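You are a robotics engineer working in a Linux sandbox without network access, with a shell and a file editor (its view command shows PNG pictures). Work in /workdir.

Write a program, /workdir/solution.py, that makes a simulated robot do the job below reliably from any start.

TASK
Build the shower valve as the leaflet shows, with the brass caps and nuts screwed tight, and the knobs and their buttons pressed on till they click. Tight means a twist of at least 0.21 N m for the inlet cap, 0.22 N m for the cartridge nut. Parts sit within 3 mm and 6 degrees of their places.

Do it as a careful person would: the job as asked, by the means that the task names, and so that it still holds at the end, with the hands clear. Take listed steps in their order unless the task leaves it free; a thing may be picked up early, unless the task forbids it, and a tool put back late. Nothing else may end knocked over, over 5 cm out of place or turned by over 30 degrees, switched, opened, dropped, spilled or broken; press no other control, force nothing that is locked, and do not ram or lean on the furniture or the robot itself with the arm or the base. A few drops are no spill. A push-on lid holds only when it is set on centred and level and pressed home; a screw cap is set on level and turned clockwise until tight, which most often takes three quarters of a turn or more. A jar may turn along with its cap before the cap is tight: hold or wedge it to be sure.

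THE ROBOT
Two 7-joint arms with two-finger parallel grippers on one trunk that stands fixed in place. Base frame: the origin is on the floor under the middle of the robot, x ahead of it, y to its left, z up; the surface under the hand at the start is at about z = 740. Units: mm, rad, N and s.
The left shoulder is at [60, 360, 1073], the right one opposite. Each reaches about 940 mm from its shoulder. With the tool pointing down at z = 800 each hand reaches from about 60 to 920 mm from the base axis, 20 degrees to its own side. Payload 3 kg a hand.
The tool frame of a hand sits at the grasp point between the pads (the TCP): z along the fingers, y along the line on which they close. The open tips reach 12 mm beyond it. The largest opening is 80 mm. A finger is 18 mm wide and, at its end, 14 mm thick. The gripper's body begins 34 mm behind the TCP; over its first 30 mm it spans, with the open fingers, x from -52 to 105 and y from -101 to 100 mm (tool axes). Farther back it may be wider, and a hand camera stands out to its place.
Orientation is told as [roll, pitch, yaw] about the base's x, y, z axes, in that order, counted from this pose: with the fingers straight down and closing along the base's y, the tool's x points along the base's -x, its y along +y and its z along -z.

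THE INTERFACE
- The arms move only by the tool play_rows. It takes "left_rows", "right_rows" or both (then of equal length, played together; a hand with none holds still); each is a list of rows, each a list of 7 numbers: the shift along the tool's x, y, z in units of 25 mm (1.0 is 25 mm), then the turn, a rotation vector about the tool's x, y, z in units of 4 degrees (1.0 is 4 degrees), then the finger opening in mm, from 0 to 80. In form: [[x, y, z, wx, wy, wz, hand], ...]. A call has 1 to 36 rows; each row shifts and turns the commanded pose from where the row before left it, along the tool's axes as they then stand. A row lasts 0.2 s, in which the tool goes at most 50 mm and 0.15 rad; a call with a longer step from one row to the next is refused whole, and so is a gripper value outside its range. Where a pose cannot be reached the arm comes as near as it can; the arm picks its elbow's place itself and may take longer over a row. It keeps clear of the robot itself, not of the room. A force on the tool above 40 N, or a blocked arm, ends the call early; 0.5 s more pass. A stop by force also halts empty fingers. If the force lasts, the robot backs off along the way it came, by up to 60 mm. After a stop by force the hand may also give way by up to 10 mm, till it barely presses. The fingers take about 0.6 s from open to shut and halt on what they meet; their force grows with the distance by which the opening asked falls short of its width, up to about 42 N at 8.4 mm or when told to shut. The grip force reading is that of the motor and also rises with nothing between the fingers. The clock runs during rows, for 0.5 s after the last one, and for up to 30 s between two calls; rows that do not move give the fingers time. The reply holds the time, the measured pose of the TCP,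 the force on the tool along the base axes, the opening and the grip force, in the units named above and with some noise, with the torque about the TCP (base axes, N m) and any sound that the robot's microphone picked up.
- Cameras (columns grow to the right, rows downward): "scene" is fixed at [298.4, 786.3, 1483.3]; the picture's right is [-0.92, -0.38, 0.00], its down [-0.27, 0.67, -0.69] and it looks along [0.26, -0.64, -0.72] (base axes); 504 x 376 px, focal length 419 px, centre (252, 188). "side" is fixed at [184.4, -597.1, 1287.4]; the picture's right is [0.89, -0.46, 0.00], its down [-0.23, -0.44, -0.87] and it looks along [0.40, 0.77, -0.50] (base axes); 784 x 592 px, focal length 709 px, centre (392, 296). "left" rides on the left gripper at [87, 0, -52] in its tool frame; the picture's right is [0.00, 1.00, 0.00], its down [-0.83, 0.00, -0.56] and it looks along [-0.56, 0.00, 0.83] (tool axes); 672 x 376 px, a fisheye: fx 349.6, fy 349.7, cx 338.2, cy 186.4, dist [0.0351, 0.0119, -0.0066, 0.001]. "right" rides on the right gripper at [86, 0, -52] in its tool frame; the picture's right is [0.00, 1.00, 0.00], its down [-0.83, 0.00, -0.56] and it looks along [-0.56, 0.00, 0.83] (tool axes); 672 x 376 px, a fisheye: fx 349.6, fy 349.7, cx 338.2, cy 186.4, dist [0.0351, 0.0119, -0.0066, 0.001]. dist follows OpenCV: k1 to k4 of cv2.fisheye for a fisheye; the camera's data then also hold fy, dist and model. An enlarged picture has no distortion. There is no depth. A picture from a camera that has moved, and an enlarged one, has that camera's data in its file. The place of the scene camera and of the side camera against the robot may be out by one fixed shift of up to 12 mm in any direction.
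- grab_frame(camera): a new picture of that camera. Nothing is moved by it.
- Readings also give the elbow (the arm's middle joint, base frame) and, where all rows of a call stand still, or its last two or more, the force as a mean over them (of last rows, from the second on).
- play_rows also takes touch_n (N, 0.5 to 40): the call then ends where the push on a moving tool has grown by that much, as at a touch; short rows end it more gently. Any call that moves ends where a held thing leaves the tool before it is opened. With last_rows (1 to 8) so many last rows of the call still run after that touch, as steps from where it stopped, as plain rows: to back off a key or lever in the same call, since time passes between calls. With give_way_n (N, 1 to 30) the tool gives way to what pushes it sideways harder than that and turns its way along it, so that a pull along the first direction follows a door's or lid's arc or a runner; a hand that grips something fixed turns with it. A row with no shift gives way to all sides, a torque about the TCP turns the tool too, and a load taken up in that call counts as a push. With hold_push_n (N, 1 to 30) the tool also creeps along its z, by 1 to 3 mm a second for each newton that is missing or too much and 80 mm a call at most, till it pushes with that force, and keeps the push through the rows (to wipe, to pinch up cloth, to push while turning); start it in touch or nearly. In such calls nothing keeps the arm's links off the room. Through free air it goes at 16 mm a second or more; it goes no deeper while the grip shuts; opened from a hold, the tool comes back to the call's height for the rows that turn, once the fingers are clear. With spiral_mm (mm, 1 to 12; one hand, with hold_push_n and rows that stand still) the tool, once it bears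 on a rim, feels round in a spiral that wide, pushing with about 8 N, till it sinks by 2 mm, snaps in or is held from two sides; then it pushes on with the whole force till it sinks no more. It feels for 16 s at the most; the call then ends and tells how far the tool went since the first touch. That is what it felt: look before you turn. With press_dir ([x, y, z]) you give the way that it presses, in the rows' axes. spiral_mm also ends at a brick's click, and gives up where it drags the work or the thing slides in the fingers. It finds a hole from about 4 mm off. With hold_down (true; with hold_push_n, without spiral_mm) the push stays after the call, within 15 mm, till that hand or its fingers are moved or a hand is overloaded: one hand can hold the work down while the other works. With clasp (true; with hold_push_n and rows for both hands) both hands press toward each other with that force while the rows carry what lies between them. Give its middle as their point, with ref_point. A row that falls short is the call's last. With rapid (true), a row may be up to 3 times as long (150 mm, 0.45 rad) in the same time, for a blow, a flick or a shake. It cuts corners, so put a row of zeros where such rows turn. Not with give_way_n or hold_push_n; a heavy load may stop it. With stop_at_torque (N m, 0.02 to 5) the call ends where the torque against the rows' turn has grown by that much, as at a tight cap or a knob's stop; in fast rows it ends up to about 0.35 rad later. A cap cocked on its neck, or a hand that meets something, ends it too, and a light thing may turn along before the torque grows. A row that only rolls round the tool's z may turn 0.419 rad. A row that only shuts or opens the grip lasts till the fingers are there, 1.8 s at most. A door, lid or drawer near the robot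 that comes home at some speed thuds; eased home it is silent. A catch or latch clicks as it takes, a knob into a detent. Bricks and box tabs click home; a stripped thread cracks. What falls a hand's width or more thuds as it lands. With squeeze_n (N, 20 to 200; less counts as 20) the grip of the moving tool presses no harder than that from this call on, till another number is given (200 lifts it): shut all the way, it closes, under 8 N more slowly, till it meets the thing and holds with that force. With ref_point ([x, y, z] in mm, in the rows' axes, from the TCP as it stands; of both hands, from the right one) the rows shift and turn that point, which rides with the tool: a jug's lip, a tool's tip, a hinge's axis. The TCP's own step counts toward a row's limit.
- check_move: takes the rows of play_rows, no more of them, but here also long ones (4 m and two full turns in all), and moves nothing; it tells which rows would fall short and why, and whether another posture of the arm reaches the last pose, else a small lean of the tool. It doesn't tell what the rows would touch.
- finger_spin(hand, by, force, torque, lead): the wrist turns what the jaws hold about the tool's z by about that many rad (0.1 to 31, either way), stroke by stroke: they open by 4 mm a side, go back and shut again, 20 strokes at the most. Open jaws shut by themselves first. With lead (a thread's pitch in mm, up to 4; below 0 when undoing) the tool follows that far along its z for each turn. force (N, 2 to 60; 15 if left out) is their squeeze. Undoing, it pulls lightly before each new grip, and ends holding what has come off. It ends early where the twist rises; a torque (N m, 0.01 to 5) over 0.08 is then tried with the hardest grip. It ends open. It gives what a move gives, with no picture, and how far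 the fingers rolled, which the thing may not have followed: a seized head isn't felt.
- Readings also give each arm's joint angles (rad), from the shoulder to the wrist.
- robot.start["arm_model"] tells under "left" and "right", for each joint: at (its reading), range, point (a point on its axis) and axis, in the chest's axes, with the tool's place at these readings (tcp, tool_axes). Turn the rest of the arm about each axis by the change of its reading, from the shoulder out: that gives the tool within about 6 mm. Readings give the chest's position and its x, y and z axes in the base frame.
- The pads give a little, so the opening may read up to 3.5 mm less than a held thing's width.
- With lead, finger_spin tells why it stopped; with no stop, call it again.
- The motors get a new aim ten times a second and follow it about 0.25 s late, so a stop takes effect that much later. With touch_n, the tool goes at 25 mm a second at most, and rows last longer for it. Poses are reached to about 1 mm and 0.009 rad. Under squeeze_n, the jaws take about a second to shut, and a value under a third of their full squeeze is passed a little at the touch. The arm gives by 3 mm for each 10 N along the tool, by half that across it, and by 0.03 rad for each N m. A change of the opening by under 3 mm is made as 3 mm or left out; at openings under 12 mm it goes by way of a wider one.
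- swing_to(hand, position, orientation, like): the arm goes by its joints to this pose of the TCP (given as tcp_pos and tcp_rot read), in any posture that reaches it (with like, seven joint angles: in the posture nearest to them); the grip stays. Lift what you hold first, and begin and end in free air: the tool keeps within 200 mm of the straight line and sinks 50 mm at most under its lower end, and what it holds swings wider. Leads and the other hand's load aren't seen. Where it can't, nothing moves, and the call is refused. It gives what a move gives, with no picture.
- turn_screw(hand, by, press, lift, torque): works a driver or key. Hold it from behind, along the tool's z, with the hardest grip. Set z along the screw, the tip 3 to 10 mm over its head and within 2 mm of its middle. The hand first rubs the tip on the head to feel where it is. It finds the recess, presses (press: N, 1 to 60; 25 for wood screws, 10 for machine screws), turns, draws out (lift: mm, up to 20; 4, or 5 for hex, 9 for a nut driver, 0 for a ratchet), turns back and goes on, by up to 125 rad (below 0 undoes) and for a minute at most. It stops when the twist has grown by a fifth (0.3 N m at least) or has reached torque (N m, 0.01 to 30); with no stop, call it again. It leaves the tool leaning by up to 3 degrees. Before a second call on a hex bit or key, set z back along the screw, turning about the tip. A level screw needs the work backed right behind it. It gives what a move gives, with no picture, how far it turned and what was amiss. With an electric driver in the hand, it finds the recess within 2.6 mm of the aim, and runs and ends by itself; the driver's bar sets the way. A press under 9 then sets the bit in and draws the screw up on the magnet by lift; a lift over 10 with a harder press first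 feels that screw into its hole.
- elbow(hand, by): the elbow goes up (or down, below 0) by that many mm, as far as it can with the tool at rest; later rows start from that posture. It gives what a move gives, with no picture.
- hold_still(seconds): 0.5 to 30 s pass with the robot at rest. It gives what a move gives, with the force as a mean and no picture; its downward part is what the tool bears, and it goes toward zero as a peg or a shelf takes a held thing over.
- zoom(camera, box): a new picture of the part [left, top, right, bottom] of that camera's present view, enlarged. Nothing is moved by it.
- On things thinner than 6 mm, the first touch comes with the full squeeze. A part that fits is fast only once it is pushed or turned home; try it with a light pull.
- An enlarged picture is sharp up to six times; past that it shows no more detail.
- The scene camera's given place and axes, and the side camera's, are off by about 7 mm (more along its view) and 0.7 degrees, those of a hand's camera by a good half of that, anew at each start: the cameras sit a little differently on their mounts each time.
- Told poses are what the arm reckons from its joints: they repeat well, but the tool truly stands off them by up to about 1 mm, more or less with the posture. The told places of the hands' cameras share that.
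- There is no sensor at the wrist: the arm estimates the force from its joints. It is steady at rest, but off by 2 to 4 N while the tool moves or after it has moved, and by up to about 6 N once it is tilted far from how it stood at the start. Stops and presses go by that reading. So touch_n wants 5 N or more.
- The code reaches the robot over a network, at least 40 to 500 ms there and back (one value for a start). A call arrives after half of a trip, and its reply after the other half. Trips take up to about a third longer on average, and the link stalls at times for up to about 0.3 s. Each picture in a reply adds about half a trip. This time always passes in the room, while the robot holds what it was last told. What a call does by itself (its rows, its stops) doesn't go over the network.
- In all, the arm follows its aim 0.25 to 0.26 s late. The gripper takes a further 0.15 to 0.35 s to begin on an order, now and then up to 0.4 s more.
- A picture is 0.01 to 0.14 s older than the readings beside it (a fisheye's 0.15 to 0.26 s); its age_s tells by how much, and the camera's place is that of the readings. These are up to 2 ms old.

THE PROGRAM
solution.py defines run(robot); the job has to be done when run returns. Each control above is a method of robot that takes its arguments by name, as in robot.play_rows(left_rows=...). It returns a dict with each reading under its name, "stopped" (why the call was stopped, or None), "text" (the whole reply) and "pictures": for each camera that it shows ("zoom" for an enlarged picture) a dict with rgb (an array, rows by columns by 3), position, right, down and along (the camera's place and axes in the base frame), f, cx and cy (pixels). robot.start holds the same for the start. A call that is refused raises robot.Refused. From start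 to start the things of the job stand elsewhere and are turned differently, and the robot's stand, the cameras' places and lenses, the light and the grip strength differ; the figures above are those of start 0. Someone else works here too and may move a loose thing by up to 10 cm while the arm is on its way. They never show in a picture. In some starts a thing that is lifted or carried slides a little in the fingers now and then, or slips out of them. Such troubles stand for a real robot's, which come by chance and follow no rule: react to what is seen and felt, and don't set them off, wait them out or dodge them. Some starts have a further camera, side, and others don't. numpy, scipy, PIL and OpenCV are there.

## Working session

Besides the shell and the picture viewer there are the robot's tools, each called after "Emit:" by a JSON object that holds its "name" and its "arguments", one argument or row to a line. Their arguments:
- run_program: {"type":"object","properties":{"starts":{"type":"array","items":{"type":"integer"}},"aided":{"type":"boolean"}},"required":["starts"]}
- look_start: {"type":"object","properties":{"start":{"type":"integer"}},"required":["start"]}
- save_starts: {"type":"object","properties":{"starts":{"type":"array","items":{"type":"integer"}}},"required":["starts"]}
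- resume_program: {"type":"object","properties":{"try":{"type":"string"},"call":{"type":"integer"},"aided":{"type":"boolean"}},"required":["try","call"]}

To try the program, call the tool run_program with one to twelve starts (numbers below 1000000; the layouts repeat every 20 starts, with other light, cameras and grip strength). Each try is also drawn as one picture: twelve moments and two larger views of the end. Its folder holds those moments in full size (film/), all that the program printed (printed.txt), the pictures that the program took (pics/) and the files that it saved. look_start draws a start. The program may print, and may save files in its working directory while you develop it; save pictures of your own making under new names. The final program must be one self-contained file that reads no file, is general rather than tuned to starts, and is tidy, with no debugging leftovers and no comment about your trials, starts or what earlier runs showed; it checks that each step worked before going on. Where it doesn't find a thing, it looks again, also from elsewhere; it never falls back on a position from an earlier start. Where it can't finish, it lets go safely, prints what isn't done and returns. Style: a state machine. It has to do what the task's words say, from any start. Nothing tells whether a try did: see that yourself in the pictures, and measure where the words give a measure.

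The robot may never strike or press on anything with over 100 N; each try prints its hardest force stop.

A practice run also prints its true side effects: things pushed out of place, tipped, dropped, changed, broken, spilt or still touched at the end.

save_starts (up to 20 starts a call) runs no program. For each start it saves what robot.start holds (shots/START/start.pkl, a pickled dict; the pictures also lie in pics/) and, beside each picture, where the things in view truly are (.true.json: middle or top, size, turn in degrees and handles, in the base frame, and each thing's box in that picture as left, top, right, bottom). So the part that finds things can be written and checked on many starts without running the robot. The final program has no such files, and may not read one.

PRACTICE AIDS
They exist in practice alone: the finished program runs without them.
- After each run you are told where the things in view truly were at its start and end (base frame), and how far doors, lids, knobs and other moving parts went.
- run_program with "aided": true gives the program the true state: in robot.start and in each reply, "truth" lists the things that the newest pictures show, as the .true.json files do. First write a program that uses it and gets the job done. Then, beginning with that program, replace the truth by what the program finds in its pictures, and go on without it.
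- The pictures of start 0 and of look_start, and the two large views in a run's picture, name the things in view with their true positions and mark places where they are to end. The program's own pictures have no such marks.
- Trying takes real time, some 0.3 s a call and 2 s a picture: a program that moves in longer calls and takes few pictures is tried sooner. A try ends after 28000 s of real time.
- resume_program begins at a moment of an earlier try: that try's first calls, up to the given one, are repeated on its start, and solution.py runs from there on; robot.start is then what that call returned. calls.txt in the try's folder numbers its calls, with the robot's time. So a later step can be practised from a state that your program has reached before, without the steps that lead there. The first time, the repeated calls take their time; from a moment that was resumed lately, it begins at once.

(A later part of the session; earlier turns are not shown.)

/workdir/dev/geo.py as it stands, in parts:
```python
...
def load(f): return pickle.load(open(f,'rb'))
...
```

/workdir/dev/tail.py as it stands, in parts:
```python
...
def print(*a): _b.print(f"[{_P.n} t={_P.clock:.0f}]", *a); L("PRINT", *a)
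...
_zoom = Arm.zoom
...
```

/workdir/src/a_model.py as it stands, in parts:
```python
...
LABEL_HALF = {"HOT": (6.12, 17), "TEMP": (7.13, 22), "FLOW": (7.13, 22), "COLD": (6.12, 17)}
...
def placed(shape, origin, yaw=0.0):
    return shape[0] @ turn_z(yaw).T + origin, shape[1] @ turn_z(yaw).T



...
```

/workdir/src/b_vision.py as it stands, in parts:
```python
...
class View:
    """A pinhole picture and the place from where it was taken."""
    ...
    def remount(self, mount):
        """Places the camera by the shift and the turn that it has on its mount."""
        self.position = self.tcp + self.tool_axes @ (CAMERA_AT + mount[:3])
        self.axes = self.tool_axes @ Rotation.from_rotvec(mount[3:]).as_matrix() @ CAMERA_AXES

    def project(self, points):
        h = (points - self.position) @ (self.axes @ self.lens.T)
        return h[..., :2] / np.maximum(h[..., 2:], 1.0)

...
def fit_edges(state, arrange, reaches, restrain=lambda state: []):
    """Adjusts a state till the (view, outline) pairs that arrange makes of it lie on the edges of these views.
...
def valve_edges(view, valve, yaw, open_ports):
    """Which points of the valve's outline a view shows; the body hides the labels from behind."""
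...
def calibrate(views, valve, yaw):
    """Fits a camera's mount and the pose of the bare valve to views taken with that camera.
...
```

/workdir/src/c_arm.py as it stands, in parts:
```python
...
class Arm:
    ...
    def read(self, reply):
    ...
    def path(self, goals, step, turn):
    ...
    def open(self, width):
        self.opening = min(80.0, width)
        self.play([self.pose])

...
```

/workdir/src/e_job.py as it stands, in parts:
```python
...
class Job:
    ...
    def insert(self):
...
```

```bash
cd /workdir && wc -l solution.py src/*; grep -v "zoom\|^  [0-9]* t=" runs/023_start1/log.txt | cut -c1-260 | head -70; echo; sed -n '/^CHOOSE 5/,$p' runs/023_start1/log.txt | cut -c1-330 | sed 's/the force on the tool changed by as much as was asked/TOUCH/'
```

```text
  1230 solution.py
   124 src/a_model.py
   262 src/b_vision.py
   204 src/c_arm.py
   169 src/d_bench.py
   395 src/e_job.py
  2384 total
SURVEY 0 call 0
CALIBRATE 0 call 74
    calibrate 19 [ 1.72 -3.13 -0.82] [-0.89 -0.51  1.04] [479.89  -0.65 740.  ] -1.4980695965087876 0.6738451935081149
    calibrate 19 [-5.41 -1.92  2.74] [-0.28 -1.03  0.27] [479.92   0.59 740.  ] -0.2957210853664925 0.6911524649036892
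    loose [('trim plat', array([615., 200.])), ('cartridge', array([ 577., -212.])), ('chrome sl', array([427., 205.])), ('chrome kn', array([623., -21.])), ('cartridge', array([340.,   0.])), ('gauze str', array([419., 411.])), ('gauze str', array([ 581., -14
CHOOSE 0 call 117
     check valve left [551.4 359.  740. ] yaw -1.57 pitch 0.00 gap 27 cpu 0.9
PICK 0 call 118
    match [0.4  0.36 0.  ] 0.875
    pinpoint check valve (array([551.8 , 359.36, 740.  ]), 0.0) truth-found (array([ 0.2 , -0.36, -0.5 ]), 0, -109.0, [740.0, 761.0])
    held check valve [-0.05  0.12] truth-exp (array([ 0.6 , -0.37,  2.  ]), 0, -109.0, [740.0, 761.0])
ALIGN 0 call 125
    held check valve [0.04 0.18] truth-exp (array([ 0.5 , -0.77,  1.7 ]), 0, -109.0, [900.0, 921.0])
    match [-0.21  1.5   0.  ] 0.9405594405594405
INSERT 0 call 128
CHECK 0 call 130
fitted: check valve on HOT
CHOOSE 1 call 137
     check valve right [ 416.6 -253.3  740. ] yaw 1.57 pitch 0.00 gap 21 cpu 0.6
PICK 1 call 139
    match [ 0.31 -0.63  0.  ] 0.8541666666666666
    pinpoint check valve (array([ 416.91, -253.93,  740.  ]), 0.0) truth-found (array([ 0.09, -0.07, -0.5 ]), 0, 114.0, [740.0, 761.0])
    held check valve [-0.42 -2.01] truth-exp (array([ 0.04,  0.63, -0.6 ]), 0, 114.0, [740.0, 761.0])
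ALIGN 1 call 146
    held check valve [-0.42 -2.02] truth-exp (array([ 0.14,  1.03, -1.  ]), 0, 114.0, [899.0, 920.0])
    match [ 0.36 -1.44  0.  ] 0.9318181818181818
INSERT 1 call 149
CHECK 1 call 153
fitted: check valve on COLD
CHOOSE 2 call 160
     gauze strainer left [418.6 410.6 740. ] yaw -1.57 pitch 0.00 gap 49 cpu 1.0
PICK 2 call 162
    match [0.7  0.55 0.  ] 0.8125
    pinpoint gauze strainer (array([419.3 , 411.15, 740.  ]), 0.0) truth-found (array([-0.3 , -0.15, -0.5 ]), 0, 30.0, [740.0, 755.0])
    held gauze strainer [-0.02 -1.25] truth-exp (array([0.5, 0.2, 0.5]), 0, 30.0, [740.0, 755.0])
ALIGN 2 call 169
    held gauze strainer [ 0.04 -1.31] truth-exp (array([0.1, 0.1, 0.6]), 0, 30.0, [919.0, 934.0])
    match [0.04 1.23 0.  ] 0.9512195121951219
INSERT 2 call 172
CHECK 2 call 174
fitted: gauze strainer on HOT
CHOOSE 3 call 181
     gauze strainer right [ 580.63 -143.89  740.  ] yaw 1.83 pitch 0.00 gap 9 cpu 0.5
PICK 3 call 183
    match [ 1.31 -0.76  0.  ] 0.84375
    pinpoint gauze strainer (array([ 581.94, -144.65,  740.  ]), 0.0) truth-found (array([ 0.06,  0.65, -0.5 ]), 0, -61.0, [740.0, 755.0])
    held gauze strainer [-0.46 -1.22] truth-exp (array([-0.42,  0.41,  0.3 ]), 0, -61.0, [740.0, 755.0])
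ALIGN 3 call 190
    held gauze strainer [-0.38 -1.22] truth-exp (array([0.48, 0.48, 0.2 ]), 0, -76.0, [919.0, 935.0])
    match [ 0.27 -1.13  0.  ] 0.9082969432314411
INSERT 3 call 193
CHECK 3 call 195
fitted: gauze strainer on COLD
CHOOSE 4 call 202
     inlet cap left [358.   130.53 740.  ] yaw 0.79 pitch 0.00 gap 17 cpu 1.3
PICK 4 call 204
    match [ 0.05 -0.02  0.  ] 1.0
    pinpoint inlet cap (array([358.05, 130.52, 740.  ]), 0.0) truth-found (array([-0.05, -0.52, -0.5 ]), 0, 93.0, [740.0, 767.0])
    held inlet cap [ 0.09 -0.21] truth-exp (array([1.2 , 0.78, 1.1 ]), 0, 94.0, [740.0, 767.0])
ALIGN 4 call 211
    held inlet cap [ 0.09 -0.21] truth-exp (array([0.11, 0.32, 0.4 ]), 0, 114.0, [904.0, 931.0])
    match [-0.    1.13  0.  ] 1.0
INSERT 4 call 214
SCREW 4 call 216
CHECK 4 call 252
fitted: inlet cap on HOT
CHOOSE 5 call 259
     inlet cap right [354.93 -56.53 740.  ] yaw 2.36 pitch 0.00 gap 17 cpu 0.7
PICK 5 call 261
    match [ 0.5  -0.48  0.  ] 1.0

CHOOSE 5 call 259
  261 t=381.1 play_ l n=16 {} p=[438.5, 204.5, 952.6] r=[0.0, -0.002, 1.314] F=[1.5, 1.4, 0.3] Tz=-0.12 w=0.0 g=18.9 q7=-3.644  ['stops so far: 2, the hardest at 40 N']
     inlet cap right [354.93 -56.53 740.  ] yaw 2.36 pitch 0.00 gap 17 cpu 0.7
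PICK 5 call 261
  262 t=386.7 play_ r n=23 {} p=[325.9, -27.0, 910.4] r=[0.0, 0.002, 2.354] F=[1.8, -1.0, -0.5] Tz=-0.07 w=44.5 g=0.1 q7=-1.496  ['stops so far: 2, the hardest at 40 N']
  263 zoom [282, 0, 395, 113] tcp=[325.9 -27.  910.4] cmd-meas=[-0.3  -0.2  -0.53]
    match [ 0.5  -0.48  0.  ] 1.0
    pinpoint inlet cap (array([355.43, -57.01, 740.  ]), 0.0) truth-found (array([-0.43,  0.01, -0.5 ]), 0, -169.0, [740.0, 767.0])
  264 t=388.1 play_ r n=3 {} p=[356.4, -57.4, 833.1] r=[0.0, 0.004, 2.354] F=[1.1, -1.1, 0.5] Tz=-0.11 w=44.5 g=0.2 q7=-1.445  ['stops so far: 2, the hardest at 40 N']
  265 t=392.3 play_ r n=18 {'touch_n': 7.0} p=[356.2, -57.1, 763.2] r=[0.0, 0.002, 2.353] F=[0.8, -1.6, -0.7] Tz=-0.05 w=44.5 g=0.1 q7=-1.286  ['stops so far: 2, the hardest at 40 N']
  266 t=393.5 play_ r n=1 {'squeeze_n': 200} p=[356.2, -57.0, 762.7] r=[0.002, 0.002, 2.353] F=[1.1, -1.8, -0.9] Tz=-0.06 w=30.6 g=26.9 q7=-1.286  ['stops so far: 2, the hardest at 40 N']
  267 zoom [223, 147, 453, 376] tcp=[356.2 -57.  762.7] cmd-meas=[-0.77 -0.01 -0.5 ]
    held inlet cap [-0.32 -1.31] truth-exp (array([-0.2 ,  1.02, -0.  ]), 1, -170.0, [740.0, 767.0])
  268 t=394.6 play_ r n=2 {} p=[355.9, -56.7, 782.5] r=[0.002, 0.002, 2.353] F=[1.9, -2.5, -1.7] Tz=-0.1 w=30.6 g=27.0 q7=-1.316  ['stops so far: 2, the hardest at 40 N']
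ALIGN 5 call 268
  269 t=398.8 play_ r n=18 {} p=[448.5, -124.5, 926.4] r=[-0.002, 0.0, -2.433] F=[1.7, -2.2, -2.4] Tz=-0.03 w=30.6 g=26.8 q7=-3.318  ['stops so far: 2, the hardest at 40 N']
  270 zoom [223, 0, 453, 230] tcp=[ 448.5 -124.5  926.4] cmd-meas=[-0.2   0.49 -0.53]
  271 zoom [223, 147, 453, 376] tcp=[ 448.5 -124.5  926.4] cmd-meas=[-0.2   0.49 -0.53]
    held inlet cap [-0.21 -1.31] truth-exp (array([-0.49, -0.51, -0.7 ]), 1, -84.0, [904.0, 931.0])
    match [ 0.44 -1.16  0.  ] 0.946236559139785
INSERT 5 call 271
  272 t=400.8 play_ r n=6 {} p=[480.9, -98.6, 833.7] r=[-0.002, 0.0, -2.433] F=[-0.2, 0.6, -0.1] Tz=-0.08 w=30.6 g=27.5 q7=-3.206  ['stops so far: 2, the hardest at 40 N']
  273 t=404.5 play_ r n=16 {'touch_n': 7.0} p=[480.4, -97.4, 810.3] r=[0.0, 0.0, -2.431] F=[1.1, 0.3, -0.1] Tz=-0.03 w=30.4 g=27.0 q7=-3.18 stopped in row 16 (right hand): TOUCH; the commanded pose now lies on the row's line, as far along as the tool got ['stops so far: 2, the hard
SCREW 5 call 273
  274 t=410.3 play_ r n=26 {'hold_push_n': 7, 'stop_at_torque': 0.3} p=[479.7, -97.6, 809.0] r=[0.0, 0.002, -1.154] F=[-1.4, -0.4, 4.4] Tz=-0.03 w=30.4 g=27.2 q7=1.272  ['stops so far: 2, the hardest at 40 N']
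  275 t=411.9 play_ r n=1 {} p=[479.7, -97.6, 809.1] r=[0.0, 0.002, -1.154] F=[1.8, -0.5, -1.1] Tz=-0.03 w=39.4 g=0.1 q7=1.272  ['stops so far: 2, the hardest at 40 N']
  276 t=412.7 play_ r n=1 {} p=[481.1, -99.0, 807.9] r=[0.0, 0.002, -1.154] F=[1.4, -0.6, -0.5] Tz=-0.03 w=39.4 g=0.2 q7=1.267  ['stops so far: 2, the hardest at 40 N']
  277 t=416.0 play_ r n=13 {} p=[481.4, -99.4, 808.0] r=[0.0, 0.002, -2.433] F=[2.3, -0.3, -0.8] Tz=0.05 w=39.4 g=0.1 q7=-3.086  ['stops so far: 2, the hardest at 40 N']
  278 t=418.0 play_ r n=1 {'squeeze_n': 20} p=[480.3, -98.0, 807.9] r=[0.0, 0.002, -2.431] F=[0.8, 1.3, -1.3] Tz=0.04 w=30.4 g=16.0 q7=-3.086  ['stops so far: 2, the hardest at 40 N']
  279 t=422.0 play_ r n=17 {'stop_at_torque': 0.25} p=[479.9, -97.8, 806.9] r=[0.0, 0.0, -1.154] F=[-3.8, 1.0, 3.3] Tz=-0.04 w=30.4 g=16.2 q7=1.264  ['stops so far: 2, the hardest at 40 N']
  280 t=423.9 play_ r n=1 {} p=[480.1, -97.9, 807.0] r=[0.0, 0.0, -1.154] F=[2.4, -0.9, 0.2] Tz=-0.03 w=39.4 g=0.2 q7=1.265  ['stops so far: 2, the hardest at 40 N']
  281 t=424.7 play_ r n=1 {} p=[481.1, -98.8, 805.2] r=[0.0, 0.0, -1.154] F=[2.3, -0.9, -0.3] Tz=0.01 w=39.4 g=0.1 q7=1.26  ['stops so far: 2, the hardest at 40 N']
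  282 t=427.8 play_ r n=13 {} p=[481.2, -98.4, 805.6] r=[0.002, 0.0, -2.426] F=[-0.4, -1.2, -1.4] Tz=-0.18 w=39.4 g=0.0 q7=-3.075  ['stops so far: 2, the hardest at 40 N']
  283 t=429.7 play_ r n=1 {'squeeze_n': 20} p=[480.4, -98.0, 805.7] r=[0.0, 0.0, -2.429] F=[-2.7, 1.1, -0.8] Tz=-0.18 w=30.9 g=16.5 q7=-3.074  ['stops so far: 2, the hardest at 40 N']
  284 t=436.1 play_ r n=17 {'stop_at_torque': 0.25} p=[479.7, -97.5, 804.7] r=[0.0, 0.002, -1.155] F=[-3.2, 2.3, 1.7] Tz=-0.08 w=30.9 g=15.7 q7=1.26  ['stops so far: 2, the hardest at 40 N']
  285 t=438.0 play_ r n=1 {} p=[479.7, -97.5, 804.7] r=[0.0, 0.002, -1.159] F=[2.1, -0.9, -0.9] Tz=-0.06 w=40.0 g=0.1 q7=1.265  ['stops so far: 2, the hardest at 40 N']
  286 t=438.8 play_ r n=1 {} p=[481.2, -99.1, 802.6] r=[0.0, 0.002, -1.148] F=[1.2, -0.5, -0.2] Tz=-0.12 w=40.0 g=0.0 q7=1.248  ['stops so far: 2, the hardest at 40 N']
  287 t=442.0 play_ r n=13 {} p=[481.5, -98.6, 802.5] r=[0.0, 0.004, -2.428] F=[0.5, -1.2, -1.7] Tz=0.0 w=40.0 g=0.1 q7=-3.079  ['stops so far: 2, the hardest at 40 N']
  288 t=443.2 play_ r n=1 {'squeeze_n': 20} p=[480.4, -97.8, 802.6] r=[0.0, 0.003, -2.433] F=[0.1, -1.5, -1.3] Tz=-0.05 w=30.7 g=11.5 q7=-3.07 stopped in row 1 (right hand): the force on the tool passed its limit at 40 N (the readings are from after the stop); the commanded pose is now the measured one ['stops so far: 3, the har
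  289 t=444.1 play_ r n=17 {'stop_at_torque': 0.25} p=[480.6, -98.0, 802.6] r=[0.0, 0.002, -2.964] F=[1.1, -3.1, -2.0] Tz=-0.08 w=33.7 g=0.0 q7=-2.604 stopped in row 2 (right hand): the held thing left the tool; the commanded pose is now the measured one ['stops so far: 3, the hardest at 40 N']
  290 t=446.2 play_ r n=1 {} p=[480.9, -98.0, 802.5] r=[0.0, 0.002, -2.96] F=[1.2, -3.2, -2.2] Tz=-0.06 w=39.6 g=0.1 q7=-2.606  ['stops so far: 3, the hardest at 40 N']
  291 t=447.0 play_ r n=1 {} p=[480.9, -98.0, 802.5] r=[0.0, 0.002, -2.96] F=[1.1, -3.1, -2.2] Tz=-0.07 w=39.6 g=0.1 q7=-2.606  ['stops so far: 3, the hardest at 40 N']
  292 t=448.0 play_ r n=2 {} p=[480.2, -98.5, 802.8] r=[0.003, 0.003, -2.429] F=[1.0, -1.5, 0.0] Tz=-0.11 w=39.6 g=0.0 q7=-3.053  ['stops so far: 3, the hardest at 40 N']
  293 t=449.2 play_ r n=1 {'squeeze_n': 200} p=[480.0, -98.2, 802.8] r=[0.004, 0.003, -2.433] F=[-0.5, -0.4, 0.3] Tz=-0.02 w=30.7 g=27.0 q7=-3.051  ['stops so far: 3, the hardest at 40 N']
  294 t=453.8 play_ r n=20 {'stop_at_torque': 0.25} p=[480.0, -98.3, 802.7] r=[0.001, 0.003, 3.048] F=[1.8, 0.1, -1.1] Tz=-0.08 w=30.7 g=27.2 q7=-2.363  ['stops so far: 3, the hardest at 40 N']
  295 t=455.4 play_ r n=1 {} p=[480.1, -98.3, 802.7] r=[0.001, 0.003, 3.048] F=[2.0, -0.9, -1.2] Tz=-0.07 w=39.6 g=0.1 q7=-2.363  ['stops so far: 3, the hardest at 40 N']
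  296 t=456.2 play_ r n=1 {} p=[480.1, -98.3, 802.7] r=[0.001, 0.003, 3.048] F=[2.1, -0.9, -1.2] Tz=-0.06 w=39.6 g=0.2 q7=-2.363  ['stops so far: 3, the hardest at 40 N']
  297 t=457.2 play_ r n=2 {} p=[479.6, -97.4, 803.0] r=[0.002, 0.002, -2.428] F=[1.3, -0.9, -1.5] Tz=0.04 w=39.6 g=0.1 q7=-3.051  ['stops so far: 3, the hardest at 40 N']
  298 t=458.2 play_ r n=1 {'squeeze_n': 200} p=[479.8, -98.3, 802.8] r=[0.002, 0.002, -2.431] F=[2.1, -1.1, -1.6] Tz=0.08 w=30.6 g=26.9 q7=-3.049  ['stops so far: 3, the hardest at 40 N']
  299 t=462.7 play_ r n=20 {'stop_at_torque': 0.25} p=[479.8, -98.3, 802.7] r=[0.002, 0.001, 3.051] F=[0.6, -0.5, -0.7] Tz=-0.1 w=30.6 g=26.8 q7=-2.365  ['stops so far: 3, the hardest at 40 N']
  300 t=463.9 play_ r n=1 {} p=[479.8, -98.3, 802.7] r=[0.0, 0.001, 3.051] F=[1.2, -0.2, -1.7] Tz=-0.12 w=39.6 g=0.0 q7=-2.365  ['stops so far: 3, the hardest at 40 N']
  301 t=464.7 play_ r n=1 {} p=[479.8, -98.3, 802.7] r=[0.0, 0.001, 3.051] F=[1.2, -0.2, -1.6] Tz=-0.11 w=39.6 g=0.1 q7=-2.365  ['stops so far: 3, the hardest at 40 N']
  302 t=465.7 play_ r n=2 {} p=[480.0, -97.7, 803.6] r=[-0.002, 0.002, -2.422] F=[1.7, -1.5, -0.3] Tz=0.01 w=39.6 g=0.1 q7=-3.06  ['stops so far: 3, the hardest at 40 N']
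  303 t=466.9 play_ r n=1 {'squeeze_n': 200} p=[480.1, -98.2, 803.4] r=[-0.003, 0.002, -2.437] F=[1.8, -2.4, -0.8] Tz=0.0 w=30.6 g=27.6 q7=-3.049  ['stops so far: 3, the hardest at 40 N']
  304 t=471.4 play_ r n=20 {'stop_at_torque': 0.4} p=[479.9, -98.3, 803.3] r=[-0.001, 0.004, 3.053] F=[1.9, -1.2, -0.1] Tz=-0.01 w=30.6 g=27.5 q7=-2.367  ['stops so far: 3, the hardest at 40 N']
  305 t=473.1 play_ r n=1 {} p=[479.9, -98.3, 803.3] r=[-0.001, 0.004, 3.053] F=[1.7, -0.7, -0.2] Tz=-0.03 w=39.5 g=0.1 q7=-2.367  ['stops so far: 3, the hardest at 40 N']
  306 t=473.9 play_ r n=1 {} p=[480.0, -98.4, 804.2] r=[-0.001, 0.004, 3.053] F=[1.7, -0.7, -0.8] Tz=-0.13 w=39.5 g=0.0 q7=-2.367  ['stops so far: 3, the hardest at 40 N']
  307 t=474.9 play_ r n=2 {} p=[480.0, -98.6, 803.3] r=[0.002, 0.003, -2.431] F=[1.7, -0.2, -0.4] Tz=-0.06 w=39.5 g=0.1 q7=-3.067  ['stops so far: 3, the hardest at 40 N']
  308 t=476.0 play_ r n=1 {'squeeze_n': 200} p=[480.1, -98.3, 803.8] r=[0.002, 0.003, -2.435] F=[1.4, -1.0, -0.5] Tz=-0.09 w=30.4 g=27.2 q7=-3.065  ['stops so far: 3, the hardest at 40 N']
  309 t=480.6 play_ r n=20 {'stop_at_torque': 0.4} p=[480.2, -98.5, 803.6] r=[0.001, 0.004, 3.047] F=[2.3, -2.9, -0.9] Tz=-0.06 w=30.4 g=27.0 q7=-2.354  ['stops so far: 3, the hardest at 40 N']
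CHECK 5 call 309
  310 t=482.1 play_ r n=1 {} p=[480.2, -98.5, 803.6] r=[0.001, 0.004, 3.047] F=[2.3, -2.6, -0.9] Tz=-0.08 w=39.4 g=0.1 q7=-2.354  ['stops so far: 3, the hardest at 40 N']
  311 t=483.3 play_ r n=3 {} p=[479.8, -98.9, 835.0] r=[0.001, 0.004, 3.047] F=[2.1, -2.0, -2.1] Tz=-0.01 w=39.4 g=0.1 q7=-2.382  ['stops so far: 3, the hardest at 40 N']
  312 t=484.1 play_ r n=1 {} p=[479.9, -98.9, 834.9] r=[0.001, 0.004, 3.047] F=[1.9, -1.9, -1.9] Tz=-0.01 w=39.4 g=0.0 q7=-2.382  ['stops so far: 3, the hardest at 40 N']
  313 t=485.4 play_ r n=1 {} p=[479.9, -98.9, 834.9] r=[0.001, 0.004, 3.047] F=[2.0, -1.9, -1.9] Tz=-0.02 w=0.0 g=19.2 q7=-2.382  ['stops so far: 3, the hardest at 40 N']
  314 t=487.7 play_ r n=10 {'touch_n': 7.0} p=[479.7, -98.1, 822.3] r=[0.001, 0.004, 3.047] F=[2.0, -0.7, -1.1] Tz=-0.03 w=0.0 g=18.8 q7=-2.368 stopped in row 8 (right hand): TOUCH; the commanded pose now lies on the row's line, as far along as the tool got ['stops so far: 3, the h
  315 t=489.0 play_ r n=4 {} p=[479.7, -98.3, 915.0] r=[0.001, 0.004, 3.047] F=[0.5, -1.8, -0.8] Tz=0.0 w=0.0 g=18.9 q7=-2.456  ['stops so far: 3, the hardest at 40 N']
  316 t=489.8 swing r n=0 {'position': [480.25140761926053, -98.1881664901818, 915.0], 'orientation': [0.0, 0.0, 3.0471516032191337]} p=[479.9, -98.2, 915.1] r=[0.001, 0.004, 3.047] F=[0.3, -1.8, -0.6] Tz=-0.02 w=0.0 g=18.3 q7=-2.456  ['stops so far: 3, the hardest at 40 N']
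fitted: inlet cap on COLD
CHOOSE 6 call 316
     thermostat cartridge right [ 632.4  -177.12  740.  ] yaw 1.57 pitch 0.00 gap 18 cpu 0.4
PICK 6 call 317
  318 t=494.7 play_ r n=16 {} p=[632.2, -136.1, 909.5] r=[0.0, 0.0, 1.573] F=[1.8, -0.5, 0.0] Tz=-0.03 w=32.0 g=0.0 q7=-1.183  ['stops so far: 3, the hardest at 40 N']
  319 zoom [282, 1, 394, 113] tcp=[ 632.2 -136.1  909.5] cmd-meas=[0.2  0.47 0.17]
    match [ 1.14 -1.17  0.  ] 0.7986111111111112
    pinpoint thermostat cartridge (array([ 633.54, -178.29,  740.  ]), 0.0) truth-found (array([0.46, 1.29, 0.  ]), 0, 103.0, [740.0, 804.0])
  320 t=496.0 play_ r n=3 {} p=[634.0, -178.3, 851.5] r=[0.0, 0.0, 1.573] F=[1.0, -0.5, -0.8] Tz=0.0 w=32.0 g=0.1 q7=-1.251  ['stops so far: 3, the hardest at 40 N']
  321 t=500.2 play_ r n=18 {'touch_n': 7.0} p=[633.4, -178.5, 780.9] r=[0.0, 0.0, 1.573] F=[3.2, 0.7, -0.9] Tz=-0.03 w=32.0 g=0.1 q7=-1.241  ['stops so far: 3, the hardest at 40 N']
  322 t=501.4 play_ r n=1 {'squeeze_n': 200} p=[633.5, -178.6, 781.7] r=[0.0, 0.0, 1.573] F=[2.9, 0.5, -0.7] Tz=-0.09 w=16.9 g=26.8 q7=-1.241  ['stops so far: 3, the hardest at 40 N']
  323 zoom [238, 176, 438, 376] tcp=[ 633.5 -178.6  781.7] cmd-meas=[0.04 0.31 0.  ]
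    held thermostat cartridge [-0.32 -0.82] truth-exp (array([0.5, 1.6, 0. ]), 0, 103.0, [740.0, 804.0])
  324 t=502.5 play_ r n=2 {} p=[633.4, -179.2, 802.1] r=[0.0, 0.0, 1.573] F=[1.2, 0.0, -1.0] Tz=0.01 w=16.9 g=27.1 q7=-1.26  ['stops so far: 3, the hardest at 40 N']
ALIGN 6 call 324
  325 t=505.7 play_ r n=13 {} p=[479.8, 77.4, 914.4] r=[0.0, 0.0, 1.573] F=[2.8, -1.1, -1.2] Tz=-0.15 w=16.9 g=27.5 q7=-0.703  ['stops so far: 3, the hardest at 40 N']
  326 zoom [222, 0, 454, 231] tcp=[479.8  77.4 914.4] cmd-meas=[ 0.17 -0.29  0.47]
  327 zoom [238, 176, 438, 376] tcp=[479.8  77.4 914.4] cmd-meas=[ 0.17 -0.29  0.47]
    held thermostat cartridge [-0.38 -0.81] truth-exp (array([0.2, 0.6, 0.3]), 0, 103.0, [873.0, 937.0])
    match [ 0.43 -0.25  0.  ] 0.8975903614457831
INSERT 6 call 327
  328 t=507.6 play_ r n=5 {} p=[480.5, 35.5, 841.2] r=[0.0, 0.0, 1.573] F=[0.5, -1.9, 0.2] Tz=-0.05 w=16.9 g=26.8 q7=-0.75  ['stops so far: 3, the hardest at 40 N']
  329 t=509.6 play_ r n=16 {'touch_n': 7.0} p=[480.6, 35.7, 834.5] r=[0.0, 0.0, 1.573] F=[1.2, -1.4, 0.3] Tz=-0.03 w=16.9 g=26.8 q7=-0.747 stopped in row 7 (right hand): TOUCH; the commanded pose now lies on the row's line, as far along as the tool got ['stops so far: 3, the hardes
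PRESS 6 call 329
  330 t=513.2 play_ r n=18 {'touch_n': 24} p=[480.7, 37.0, 818.2] r=[-0.002, -0.002, 1.573] F=[2.8, 0.7, 0.2] Tz=0.06 w=16.9 g=26.8 q7=-0.738 stopped in row 15 (right hand): TOUCH; the commanded pose now lies on the row's line, as far along as the tool got ['stops so far: 3, the ha
  331 t=515.3 play_ r n=10 {'touch_n': 24} p=[480.7, 37.0, 818.2] r=[0.0, 0.0, 1.573] F=[1.3, -0.5, 1.0] Tz=0.12 w=16.9 g=26.8 q7=-0.738 stopped in row 8 (right hand): TOUCH; the commanded pose now lies on the row's line, as far along as the tool got ['stops so far: 3, the hardest 
  332 t=517.4 play_ r n=10 {'touch_n': 24} p=[480.9, 36.6, 816.6] r=[0.0, 0.0, 1.573] F=[1.4, -0.6, -2.2] Tz=-0.02 w=16.9 g=26.8 q7=-0.737 stopped in row 7 (right hand): TOUCH; the commanded pose now lies on the row's line, as far along as the tool got ['stops so far: 3, the hardes
CHECK 6 call 332
  333 t=518.5 play_ r n=1 {} p=[480.1, 35.9, 817.6] r=[0.0, 0.0, 1.573] F=[0.6, -2.0, -0.4] Tz=0.09 w=26.9 g=0.2 q7=-0.737  ['stops so far: 3, the hardest at 40 N']
  334 t=519.7 play_ r n=3 {} p=[480.0, 35.1, 860.8] r=[0.0, -0.002, 1.573] F=[0.6, -0.9, -1.3] Tz=-0.13 w=26.9 g=0.0 q7=-0.75  ['stops so far: 3, the hardest at 40 N']
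  335 t=520.5 play_ r n=1 {} p=[480.1, 35.2, 860.7] r=[0.002, 0.0, 1.573] F=[0.5, -0.8, -1.3] Tz=-0.13 w=26.9 g=0.1 q7=-0.75  ['stops so far: 3, the hardest at 40 N']
  336 t=521.7 play_ r n=1 {} p=[480.0, 35.2, 860.7] r=[0.002, 0.0, 1.573] F=[0.5, -0.9, -1.3] Tz=-0.13 w=0.0 g=21.2 q7=-0.75  ['stops so far: 3, the hardest at 40 N']
  337 t=523.7 play_ r n=10 {'touch_n': 7.0} p=[480.5, 35.5, 852.7] r=[0.002, 0.0, 1.573] F=[0.5, -1.3, -0.5] Tz=-0.1 w=0.0 g=20.8 q7=-0.747 stopped in row 7 (right hand): TOUCH; the commanded pose now lies on the row's line, as far along as the tool got ['stops so far: 3, the harde
  338 t=525.5 play_ r n=9 {'touch_n': 20} p=[480.8, 35.7, 852.5] r=[0.002, 0.0, 1.573] F=[1.1, -0.4, -0.9] Tz=-0.01 w=0.0 g=21.4 q7=-0.747 stopped in row 6 (right hand): TOUCH; the commanded pose now lies on the row's line, as far along as the tool got ['stops so far: 3, the hardes
  339 t=527.8 play_ r n=11 {'touch_n': 30} p=[481.3, 35.7, 852.1] r=[0.002, 0.0, 1.573] F=[0.0, -0.5, -0.2] Tz=-0.13 w=0.0 g=20.7 q7=-0.745 stopped in row 8 (right hand): TOUCH; the commanded pose now lies on the row's line, as far along as the tool got ['stops so far: 3, the harde
  340 t=530.4 play_ r n=13 {'touch_n': 40} p=[482.1, 36.5, 851.5] r=[-0.009, -0.005, 1.574] F=[-0.8, -1.6, 2.3] Tz=0.0 w=0.0 g=21.2 q7=-0.74 stopped in row 11 (right hand): the force on the tool passed its limit at 45 N (the readings are from after the stop); the commanded pose is now the measured one ['stops so far: 4, the hard
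  341 t=531.6 play_ r n=3 {} p=[482.0, 35.5, 914.5] r=[0.003, -0.005, 1.574] F=[1.4, -0.3, -0.3] Tz=0.0 w=0.0 g=0.1 q7=-0.773  ['stops so far: 4, the hardest at 45 N']
  342 t=532.4 swing r n=0 {'position': [482.1, 36.5, 915.0], 'orientation': [-1.1102230246251565e-16, -0.00500020250345945, 1.573954998972496]} p=[482.4, 36.7, 915.1] r=[0.003, -0.005, 1.574] F=[1.4, 0.0, -0.2] Tz=0.09 w=0.0 g=0.1 q7=-0.773  ['stops so far: 4, the hardest at 45 N']
PRINT CHECK: the thermostat cartridge stands 3.3 mm off its seat
FINISH 6 call 342
  343 t=533.2 play_ r n=1 {} p=[482.4, 36.7, 915.2] r=[0.003, -0.005, 1.574] F=[1.4, 0.1, -0.3] Tz=0.08 w=0.0 g=0.0 q7=-0.773  ['stops so far: 4, the hardest at 45 N']
  344 t=536.8 play_ r n=15 {} p=[329.4, -479.7, 1050.1] r=[0.005, 0.002, 0.0] F=[1.5, 0.2, -0.7] Tz=-0.04 w=0.0 g=0.1 q7=-0.264  ['stops so far: 4, the hardest at 45 N']
PRINT not done: thermostat cartridge on TEMP
PRINT not done: flow cartridge on FLOW
PRINT not done: cartridge nut on TEMP
PRINT not done: cartridge nut on FLOW
PRINT not done: chrome sleeve on TEMP
PRINT not done: chrome sleeve on FLOW
PRINT not done: trim plate on MIDDLE
PRINT not done: stop ring on TEMP
PRINT not done: black knob on TEMP
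PRINT not done: chrome knob on FLOW
PRINT not done: red knob button on TEMP
PRINT not done: blue knob button on FLOW
```

```bash
cd /workdir && grep -l "cartridge" runs/01*/solution.py | head -20; for r in 010 011 012 013; do echo == $r; sed -n '/^def run/,$p' runs/${r}_start1/solution.py | cut -c1-220; done; sed -n '/^SCREW 4/,/^CHECK 4/p' runs/023_start1/log.txt | grep "torque\|squeeze" | sed "s/\['stops so.*//" | cut -c1-250
```

```text
runs/016_start1/solution.py
runs/017_start1/solution.py
runs/018_start1/solution.py
== 010
def run(robot):
    b=Bot3(robot); h='right'
    b.go('left',((400,480,1050),rot()))
    Y=np.pi/2; P=(480,-97)
    b.fetch(h,'check valve',(417,-254),15,16,squeeze_n=20)
    b.over(h,P,792+15+12.2+4,Y); 
    b.down(h,792-25+15+12.2,f=6,step=1.5)
    b.side((*P,800),'cv1',40)
    b.push(h,10); b.push(h,20); 
    b.side((*P,800),'cv2',40)
    b.truth('check valve',P)
    p=b.meas(h)[0]
    b.hand(h,30); b.up(h,p[2]+50); b.side((*P,800),'cv3',40)
    b.truth('check valve',P)
== 011
def run(robot):
    b=Bot3(robot); h='right'
    Y=np.pi/2; P=(480,-97)
    b.anchor(h,(*P,880),Y)
    b.fetch(h,'gauze',(582,-144),4,22,yaw=Y+.6,squeeze_n=20)
    b.over(h,P,802+4+12.2+4,Y); 
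    b.down(h,785+4+12.2,f=6,step=1.5)
    b.side((*P,800),'gz1',40)
    b.truth('gauze',P)
    p=b.meas(h)[0]
    b.hand(h,36); b.up(h,880); b.side((*P,800),'gz3',40)
    b.truth('gauze',P)
    b.fetch(h,'inlet cap',(355,-57),10,31,yaw=0,squeeze_n=20)
    b.over(h,P,808+10+12.2+4,Y); 
    b.down(h,780+10+12.2,f=6,step=1.5)
    b.side((*P,800),'cap1',40)
    b.truth('inlet cap',P)
== 012
def run(robot):
    b=Bot3(robot); h='right'
    Y=np.pi/2; P=(480,-97)
    b.grip[h]=0
    for k in range(5):
        r=b.spin(h,by=2.0,force=20,torque=0.3,lead=1.5)
        b.truth('inlet cap',P)
        if k in(0,4): b.side((*P,800),f'cap{k}',40)
== 013
def run(robot):
    b=Bot3(robot); h='right'
    Y=np.pi/2; P=(480,-97)
    for k in range(4):
        t=time.time()
        r=b.spin(h,by=6.0,force=20,torque=0.3,lead=1.5); print(time.time()-t)
        b.truth('inlet cap',P)
        if 'stop' in r['text'] or r['stopped']: print(r['text']); print([k for k in r]); break
    b.side((*P,800),f'cap{k}',40)
  217 t=301.8 play_ l n=25 {'hold_push_n': 7, 'stop_at_torque': 0.3} p=[480.4, 97.5, 808.0] r=[-0.002, 0.005, 2.438] F=[3.0, 1.4, 4.6] Tz=0.11 w=30.2 g=26.6 q7=-2.747  
  221 t=309.0 play_ l n=1 {'squeeze_n': 20} p=[479.8, 98.1, 807.6] r=[-0.004, 0.002, 1.154] F=[2.6, 1.3, 1.7] Tz=-0.04 w=30.7 g=16.1 q7=1.614  
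  222 t=315.0 play_ l n=17 {'stop_at_torque': 0.25} p=[479.8, 98.1, 806.7] r=[-0.003, 0.003, 2.431] F=[2.4, 1.8, 2.6] Tz=0.03 w=30.7 g=16.2 q7=-2.742  
  226 t=322.8 play_ l n=1 {'squeeze_n': 20} p=[479.8, 98.0, 805.7] r=[-0.002, 0.003, 1.152] F=[3.6, 1.9, 2.1] Tz=0.05 w=30.2 g=16.0 q7=1.611  
  227 t=326.8 play_ l n=17 {'stop_at_torque': 0.25} p=[479.7, 97.9, 805.0] r=[-0.003, 0.002, 2.436] F=[5.1, 0.2, 6.0] Tz=-0.01 w=30.0 g=15.5 q7=-2.728  
  231 t=333.5 play_ l n=1 {'squeeze_n': 20} p=[479.8, 98.0, 802.9] r=[-0.002, -0.003, 1.157] F=[1.9, 1.0, 0.7] Tz=0.11 w=30.9 g=12.7 q7=1.625 stopped in row 1 (left hand): the force on the tool passed its limit at 40 N (the readings are from after th
  232 t=337.4 play_ l n=17 {'stop_at_torque': 0.25} p=[479.9, 98.0, 802.2] r=[-0.002, 0.004, 2.973] F=[-0.1, 2.1, 1.8] Tz=0.12 w=30.9 g=17.5 q7=-2.243 stopped in row 17 (left hand): the torque grew by the amount asked; the commanded pose is now the m
  236 t=343.7 play_ l n=1 {'squeeze_n': 200} p=[480.2, 98.3, 802.6] r=[-0.002, -0.004, 1.218] F=[0.0, -0.1, 1.1] Tz=0.09 w=30.6 g=27.1 q7=-3.641  
  237 t=348.3 play_ l n=20 {'stop_at_torque': 0.25} p=[480.2, 98.3, 802.6] r=[-0.002, -0.002, 1.218] F=[0.5, -0.3, 1.2] Tz=0.14 w=30.6 g=27.0 q7=-3.641  
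  241 t=352.5 play_ l n=1 {'squeeze_n': 200} p=[479.8, 98.1, 803.0] r=[-0.002, -0.003, 2.021] F=[-1.2, 1.1, 2.2] Tz=0.0 w=30.4 g=26.8 q7=-2.838  
  242 t=353.5 play_ l n=20 {'stop_at_torque': 0.25} p=[479.8, 98.1, 802.9] r=[-0.002, -0.003, 1.992] F=[-1.3, 0.1, 1.4] Tz=-0.1 w=30.4 g=27.7 q7=-2.869 stopped in row 3 (left hand): the torque grew by the amount asked; the commanded pose is now the m
  246 t=357.9 play_ l n=1 {'squeeze_n': 200} p=[479.8, 97.8, 803.1] r=[-0.002, 0.0, 1.215] F=[2.5, 0.4, 0.7] Tz=-0.04 w=30.6 g=27.4 q7=-3.644  
  247 t=362.5 play_ l n=20 {'stop_at_torque': 0.4} p=[479.8, 97.8, 803.1] r=[-0.002, 0.0, 1.217] F=[2.7, 0.2, 0.8] Tz=-0.03 w=30.6 g=26.8 q7=-3.644  
  251 t=366.9 play_ l n=1 {'squeeze_n': 200} p=[479.9, 97.8, 803.2] r=[-0.002, -0.002, 2.018] F=[1.3, 1.2, 0.2] Tz=0.14 w=30.6 g=27.1 q7=-2.841  
  252 t=369.6 play_ l n=20 {'stop_at_torque': 0.4} p=[479.8, 98.1, 803.2] r=[0.0, -0.002, 1.812] F=[-0.1, 0.3, 0.8] Tz=-0.08 w=30.4 g=26.8 q7=-3.049 stopped in row 7 (left hand): the torque grew by the amount asked; the commanded pose is now the meas
```

```bash
cd /workdir && sed -n '/^def run/,$p' runs/016_start1/solution.py | cut -c1-220; cut -c1-230 runs/016_start1/printed.txt | tail -32;  sed -n '/^def run/,$p' runs/017_start1/solution.py | cut -c1-220; cut -c1-230 runs/017_start1/printed.txt | head -24
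```

```text
def run(robot):
    b=Bot3(robot); h='right'
    Y=np.pi/2; P=(479.7,-36.1)
    b.up(h,900); b.anchor(h,(480,-97,900),Y)
    b.fetch(h,'flow cart',(624,37),28.5,27,yaw=0,hi=900,squeeze_n=20)
    b.over(h,P,796+28.5+12.2+4,Y,hi=900); 
    b.down(h,760+28.5+12.2,f=8,step=1.5)
    b.side((*P,810),'fc1',45)
    b.truth('flow cart',P)
    for f in(10,20,30):
        b.push(h,f); b.truth('flow cart',P)
    b.side((*P,810),'fc2',45)
    b.hand(h,40); b.up(h,900); b.side((*P,810),'fc3',45)
    b.truth('flow cart',P)
    b.anchor(h,(*P,900),Y)
    b.fetch(h,'cartridge nut',(578,-212),9,38,yaw=0.7,hi=900,squeeze_n=20)
    b.over(h,P,840+9+12.2+4,Y,hi=900); 
    b.down(h,780+9+12.2,f=6,step=2)
    b.side((*P,810),'nut1',45)
    b.truth('cartridge nut',P)
right t=241.5 pos=[479.6, -99.1, 899.8] rot=[0.0, 0.012, 1.671] F=[0.7, -1.0, -2.4] T=[0.21, 0.01, -0.06] w=46.9 g=0.1 stop=None pics=[] real=0.9
right t=245.8 pos=[624.1, 37.6, 899.4] rot=[0.002, 0.003, 0.0] F=[2.2, -0.5, -1.3] T=[-0.05, 0.11, 0.0] w=42.9 g=0.0 stop=None pics=[] real=1.4
   TRUTH flow cartridge [624.0, 37.0, 772.0] 0 92.0 [740.0, 804.0]
right t=248.9 pos=[623.8, 37.3, 780.7] rot=[0.002, 0.002, 0.004] F=[0.7, -1.5, -1.1] T=[0.15, -0.06, 0.14] w=42.9 g=0.1 stop=None pics=[] real=0.9
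right t=251.3 pos=[623.8, 37.3, 780.9] rot=[0.002, 0.002, 0.004] F=[0.7, -1.6, -1.0] T=[0.14, -0.03, 0.16] w=17.2 g=16.0 stop=None pics=[] real=1.4
right t=253.1 pos=[623.7, 36.6, 899.5] rot=[0.002, 0.002, 0.004] F=[2.4, -1.2, -2.5] T=[0.14, 0.16, -0.06] w=17.2 g=15.9 stop=None pics=[] real=1.2
right t=257.3 pos=[479.9, -35.5, 840.9] rot=[0.002, 0.003, 1.567] F=[1.5, -0.3, -1.0] T=[0.07, 0.07, -0.09] w=17.2 g=16.2 stop=None pics=[] real=3.3
right t=259.6 pos=[480.3, -35.4, 833.4] rot=[0.0, 0.002, 1.566] F=[2.7, 0.6, -1.1] T=[0.05, 0.23, -0.07] w=17.2 g=16.2 stop=stopped in row 9 (right hand): the force on the tool changed by as much as was asked; the commanded pose n
     >> {'touch_n': 8} ["stopped in row 9 (right hand): the force on the tool changed by as much as was asked; the commanded pose now lies on the row's line, as far along as the tool got"]
   TRUTH flow cartridge [480.0, -35.0, 825.0] 0 -179.0 [793.0, 857.0]
right t=262.8 pos=[480.2, -35.3, 832.7] rot=[0.0, 0.002, 1.567] F=[1.0, -0.4, 9.7] T=[-0.08, 0.37, 0.0] w=17.2 g=16.4 stop=None pics=[] real=2.1
   TRUTH flow cartridge [480.0, -35.0, 824.0] 1 -179.0 [792.0, 856.0]
right t=265.5 pos=[480.7, -34.8, 826.9] rot=[0.0, 0.002, 1.567] F=[-1.2, -2.2, 19.5] T=[-0.23, 0.36, -0.04] w=17.2 g=16.1 stop=None pics=[] real=2.3
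   TRUTH flow cartridge [481.0, -35.0, 819.0] 2 -179.0 [787.0, 852.0]
right t=268.2 pos=[480.7, -35.5, 811.6] rot=[-0.003, 0.004, 1.567] F=[-2.8, -7.1, 30.7] T=[-0.21, 0.55, -0.08] w=17.2 g=16.2 stop=None pics=[] real=2.6
   TRUTH flow cartridge [481.0, -36.0, 804.0] 1 -179.0 [772.0, 836.0]
right t=270.8 pos=[480.7, -35.6, 811.6] rot=[0.002, 0.003, 1.567] F=[3.9, 0.7, -1.4] T=[-0.01, 0.33, -0.06] w=40.0 g=0.2 stop=None pics=[] real=1.7
right t=272.6 pos=[479.5, -36.4, 885.8] rot=[0.002, 0.003, 1.567] F=[2.2, -0.8, -0.1] T=[0.15, 0.2, -0.08] w=40.0 g=0.1 stop=None pics=[] real=0.7
   TRUTH flow cartridge [481.0, -36.0, 804.0] 1 -179.0 [772.0, 836.0]
right t=276.6 pos=[578.2, -212.2, 899.8] rot=[0.002, 0.0, 0.695] F=[1.7, -1.1, -0.5] T=[0.01, 0.18, 0.01] w=54.1 g=0.1 stop=None pics=[] real=1.1
   TRUTH cartridge nut [578.0, -212.0, 748.0] 0 -107.0 [740.0, 757.0]
right t=279.9 pos=[578.1, -212.1, 760.9] rot=[0.0, 0.0, 0.698] F=[0.7, -1.4, -1.3] T=[0.13, 0.11, 0.0] w=54.1 g=0.1 stop=None pics=[] real=1.0
right t=282.1 pos=[578.1, -212.2, 761.0] rot=[-0.002, 0.0, 0.698] F=[0.6, -1.3, -1.3] T=[0.12, 0.13, 0.0] w=37.4 g=16.8 stop=None pics=[] real=1.3
right t=284.1 pos=[577.6, -211.6, 900.5] rot=[0.0, 0.0, 0.698] F=[0.2, -1.2, -3.1] T=[0.22, -0.14, -0.12] w=37.4 g=15.9 stop=None pics=[] real=1.5
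right t=287.3 pos=[479.6, -35.7, 865.5] rot=[0.0, -0.007, 1.567] F=[0.5, -1.0, -2.1] T=[0.16, -0.02, -0.04] w=37.4 g=16.4 stop=None pics=[] real=2.4
right t=293.6 pos=[479.9, -36.2, 811.6] rot=[0.0, -0.007, 1.567] F=[1.9, -0.8, -0.4] T=[0.04, -0.17, 0.0] w=37.4 g=16.2 stop=stopped in row 29 (right hand): the force on the tool changed by as much as was asked; the commanded pose
     >> {'touch_n': 6} ["stopped in row 29 (right hand): the force on the tool changed by as much as was asked; the commanded pose now lies on the row's line, as far along as the tool got"]
   TRUTH cartridge nut [480.0, -36.0, 799.0] 0 -57.0 [790.0, 807.0]
def run(robot):
    b=Bot3(robot); h='right'
    Y=np.pi/2; P=(479.7,-36.1); b.grip[h]=0
    t=time.time()
    r=b.roll(h,2.9,lead=1.5,stop_at_torque=.15); b.truth('cartridge nut',P,('side',))
    print(r['text'].count('joints allow'),[ (k,r[k]) for k in r if 'allow' in k])
    yaw=Y-2.9
    for k in range(5):
        b.hand(h,48); b.roll(h,-5.4,step=.41); b.hand(h,0)
        r=b.roll(h,5.4,lead=1.5,stop_at_torque=.15); b.truth('cartridge nut',P,('side',)); print(time.time()-t)
        if r['stopped']: break
    b.side((*P,810),'nut2',45)
roll t=296.6 pos=[480.0, -36.4, 810.8] rot=[0.002, 0.0, -1.337] F=[4.5, -3.6, -0.6] T=[0.11, 0.18, -0.04] w=37.4 g=16.3 stop=None []
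   TRUTH cartridge nut [480.0, -36.0, 798.0] 0 137.0 [790.0, 807.0]
1 [("right joints allow a turn about the tool's z of", [0.873, -6.283])]
right t=297.9 pos=[479.4, -35.8, 810.8] rot=[0.002, 0.0, -1.328] F=[2.0, -1.3, -0.8] T=[0.16, 0.11, -0.02] w=48.4 g=0.1 stop=None pics=[] real=0.8
roll t=301.3 pos=[479.8, -35.9, 810.4] rot=[0.003, 0.002, -2.204] F=[0.8, -1.1, -0.4] T=[0.08, 0.08, -0.03] w=48.4 g=0.0 stop=None []
right t=303.4 pos=[479.9, -36.2, 810.2] rot=[0.004, 0.002, -2.211] F=[3.4, -2.2, -0.8] T=[0.07, 0.11, -0.09] w=37.4 g=16.3 stop=None pics=[] real=1.4
roll t=306.8 pos=[479.9, -36.1, 809.8] rot=[0.0, -0.001, 2.08] F=[2.5, -3.3, 0.0] T=[0.18, 0.07, -0.05] w=37.4 g=15.6 stop=stopped in row 8 (right hand): the torque grew by the amount asked; the commanded pose is now the measured 
   TRUTH cartridge nut [480.0, -36.0, 798.0] 0 23.0 [789.0, 806.0]
11.483123540878296
```

```bash
cd /workdir && cat > dev/ld.py <<'EOF'
import sys,pickle,glob,time,json
sys.path.insert(0,'/workdir')
exec(''.join(open(f).read() for f in sorted(glob.glob('/workdir/src/*.py'))))
from PIL import Image
np.set_printoptions(precision=2,suppress=True,linewidth=200)
def metas(run): return [(int(f[-8:-4]),pickle.load(open(f,'rb'))) for f in sorted(glob.glob(f'/workdir/runs/{run}/z*.pkl'))]
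def ldv(run,n,m=None,mount=None):
    m=m or pickle.load(open(f'/workdir/runs/{run}/z{n:04d}.pkl','rb'))
    f=glob.glob(f'/workdir/runs/{run}/pics/*{n:03d}_zoom.png'); f=[x for x in f if int(x.split('/')[-1].split('_')[0])==n][0]
    p=dict(m['cam'],rgb=np.array(Image.open(f).convert('RGB'))); v=View(p,m['tcp'],m['mount'] if mount is None else mount,m['mat']); v.rgb=p['rgb']; v.m=m; v.n=n; v.file=f; return v
def draw(v,P,col=(255,0,255),im=None):
    im=v.rgb.copy() if im is None else im
    for u in v.project(P):
        if np.all(np.abs(u)<1e4): cv2.circle(im,(int(round(u[0]*16)),int(round(u[1]*16))),20,col,-1,cv2.LINE_AA,4)
    return im
EOF
cat > dev/ba2.py <<'EOF'
from ld import *
run=sys.argv[1]; V0=np.array([float(sys.argv[2]),float(sys.argv[3]),740.])
M=metas(run)
for side in('right','left'):
    views=[ldv(run,n,m,np.zeros(6)) for n,m in M if m['side']==side and m['state'] in('survey','calibrate')]
    mount,valve,yaw,share=calibrate(views,V0,0); print(side,mount,valve,yaw,share)
    for v in views: v.remount(mount); v.f0=v.lens[0,0]
    sh=[(v,valve_edges(v,valve,yaw,LABEL_HALF)) for v in views]; sh=[(v,s) for v,s in sh if len(s[0])>120]
    for free in ('s','sf','szf'):
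      def arrange(x):
        out=[]
        for v,(P,T) in sh:
            v.remount(x[:6]); v.lens[0,0]=v.lens[1,1]=v.f0*(1+x[10]*('f' in free))
            P=P*[1+x[9],1+x[9],1]
            if 'z' in free: P=P+np.outer((P[:,2]<20)*x[11]+(np.abs(P[:,2]-39.5)<1)*x[12],[0,0,1])
            out.append((v,placed((P,T),[*x[6:8],740],x[8])))
        return out
      x,s=fit_edges(np.r_[mount,valve[:2],yaw,0,0,0,0],arrange,(1.5,1,.7,.5,.5),lambda x:np.r_[x[:3]/10,x[3:6]*60,x[9:]*.01])
      print(free,x[:3],x[3:6]*1000,x[6:8],x[8:11]*1000,x[11:],s)
EOF
cd dev; ls ../runs/023_start1/pics | head -5; python3 ba2.py 023_start1 480 0
```

```text
000_left.json
000_left.png
000_right.json
000_right.png
000_scene.jsonTraceback (most recent call last):
  File "/workdir/dev/ba2.py", line 5, in <module>
    views=[ldv(run,n,m,np.zeros(6)) for n,m in M if m['side']==side and m['state'] in('survey','calibrate')]
           ~~~^^^^^^^^^^^^^^^^^^^^^
  File "/workdir/dev/ld.py", line 9, in ldv
    f=glob.glob(f'/workdir/runs/{run}/pics/*{n:03d}_zoom.png'); f=[x for x in f if int(x.split('/')[-1].split('_')[0])==n][0]
                                                                  ~~~~~~~~~~~~~~~~~~~~~~~~~~~~~~~~~~~~~~~~~~~~~~~~~~~~~~~~^^^
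IndexError: list index out of range
```

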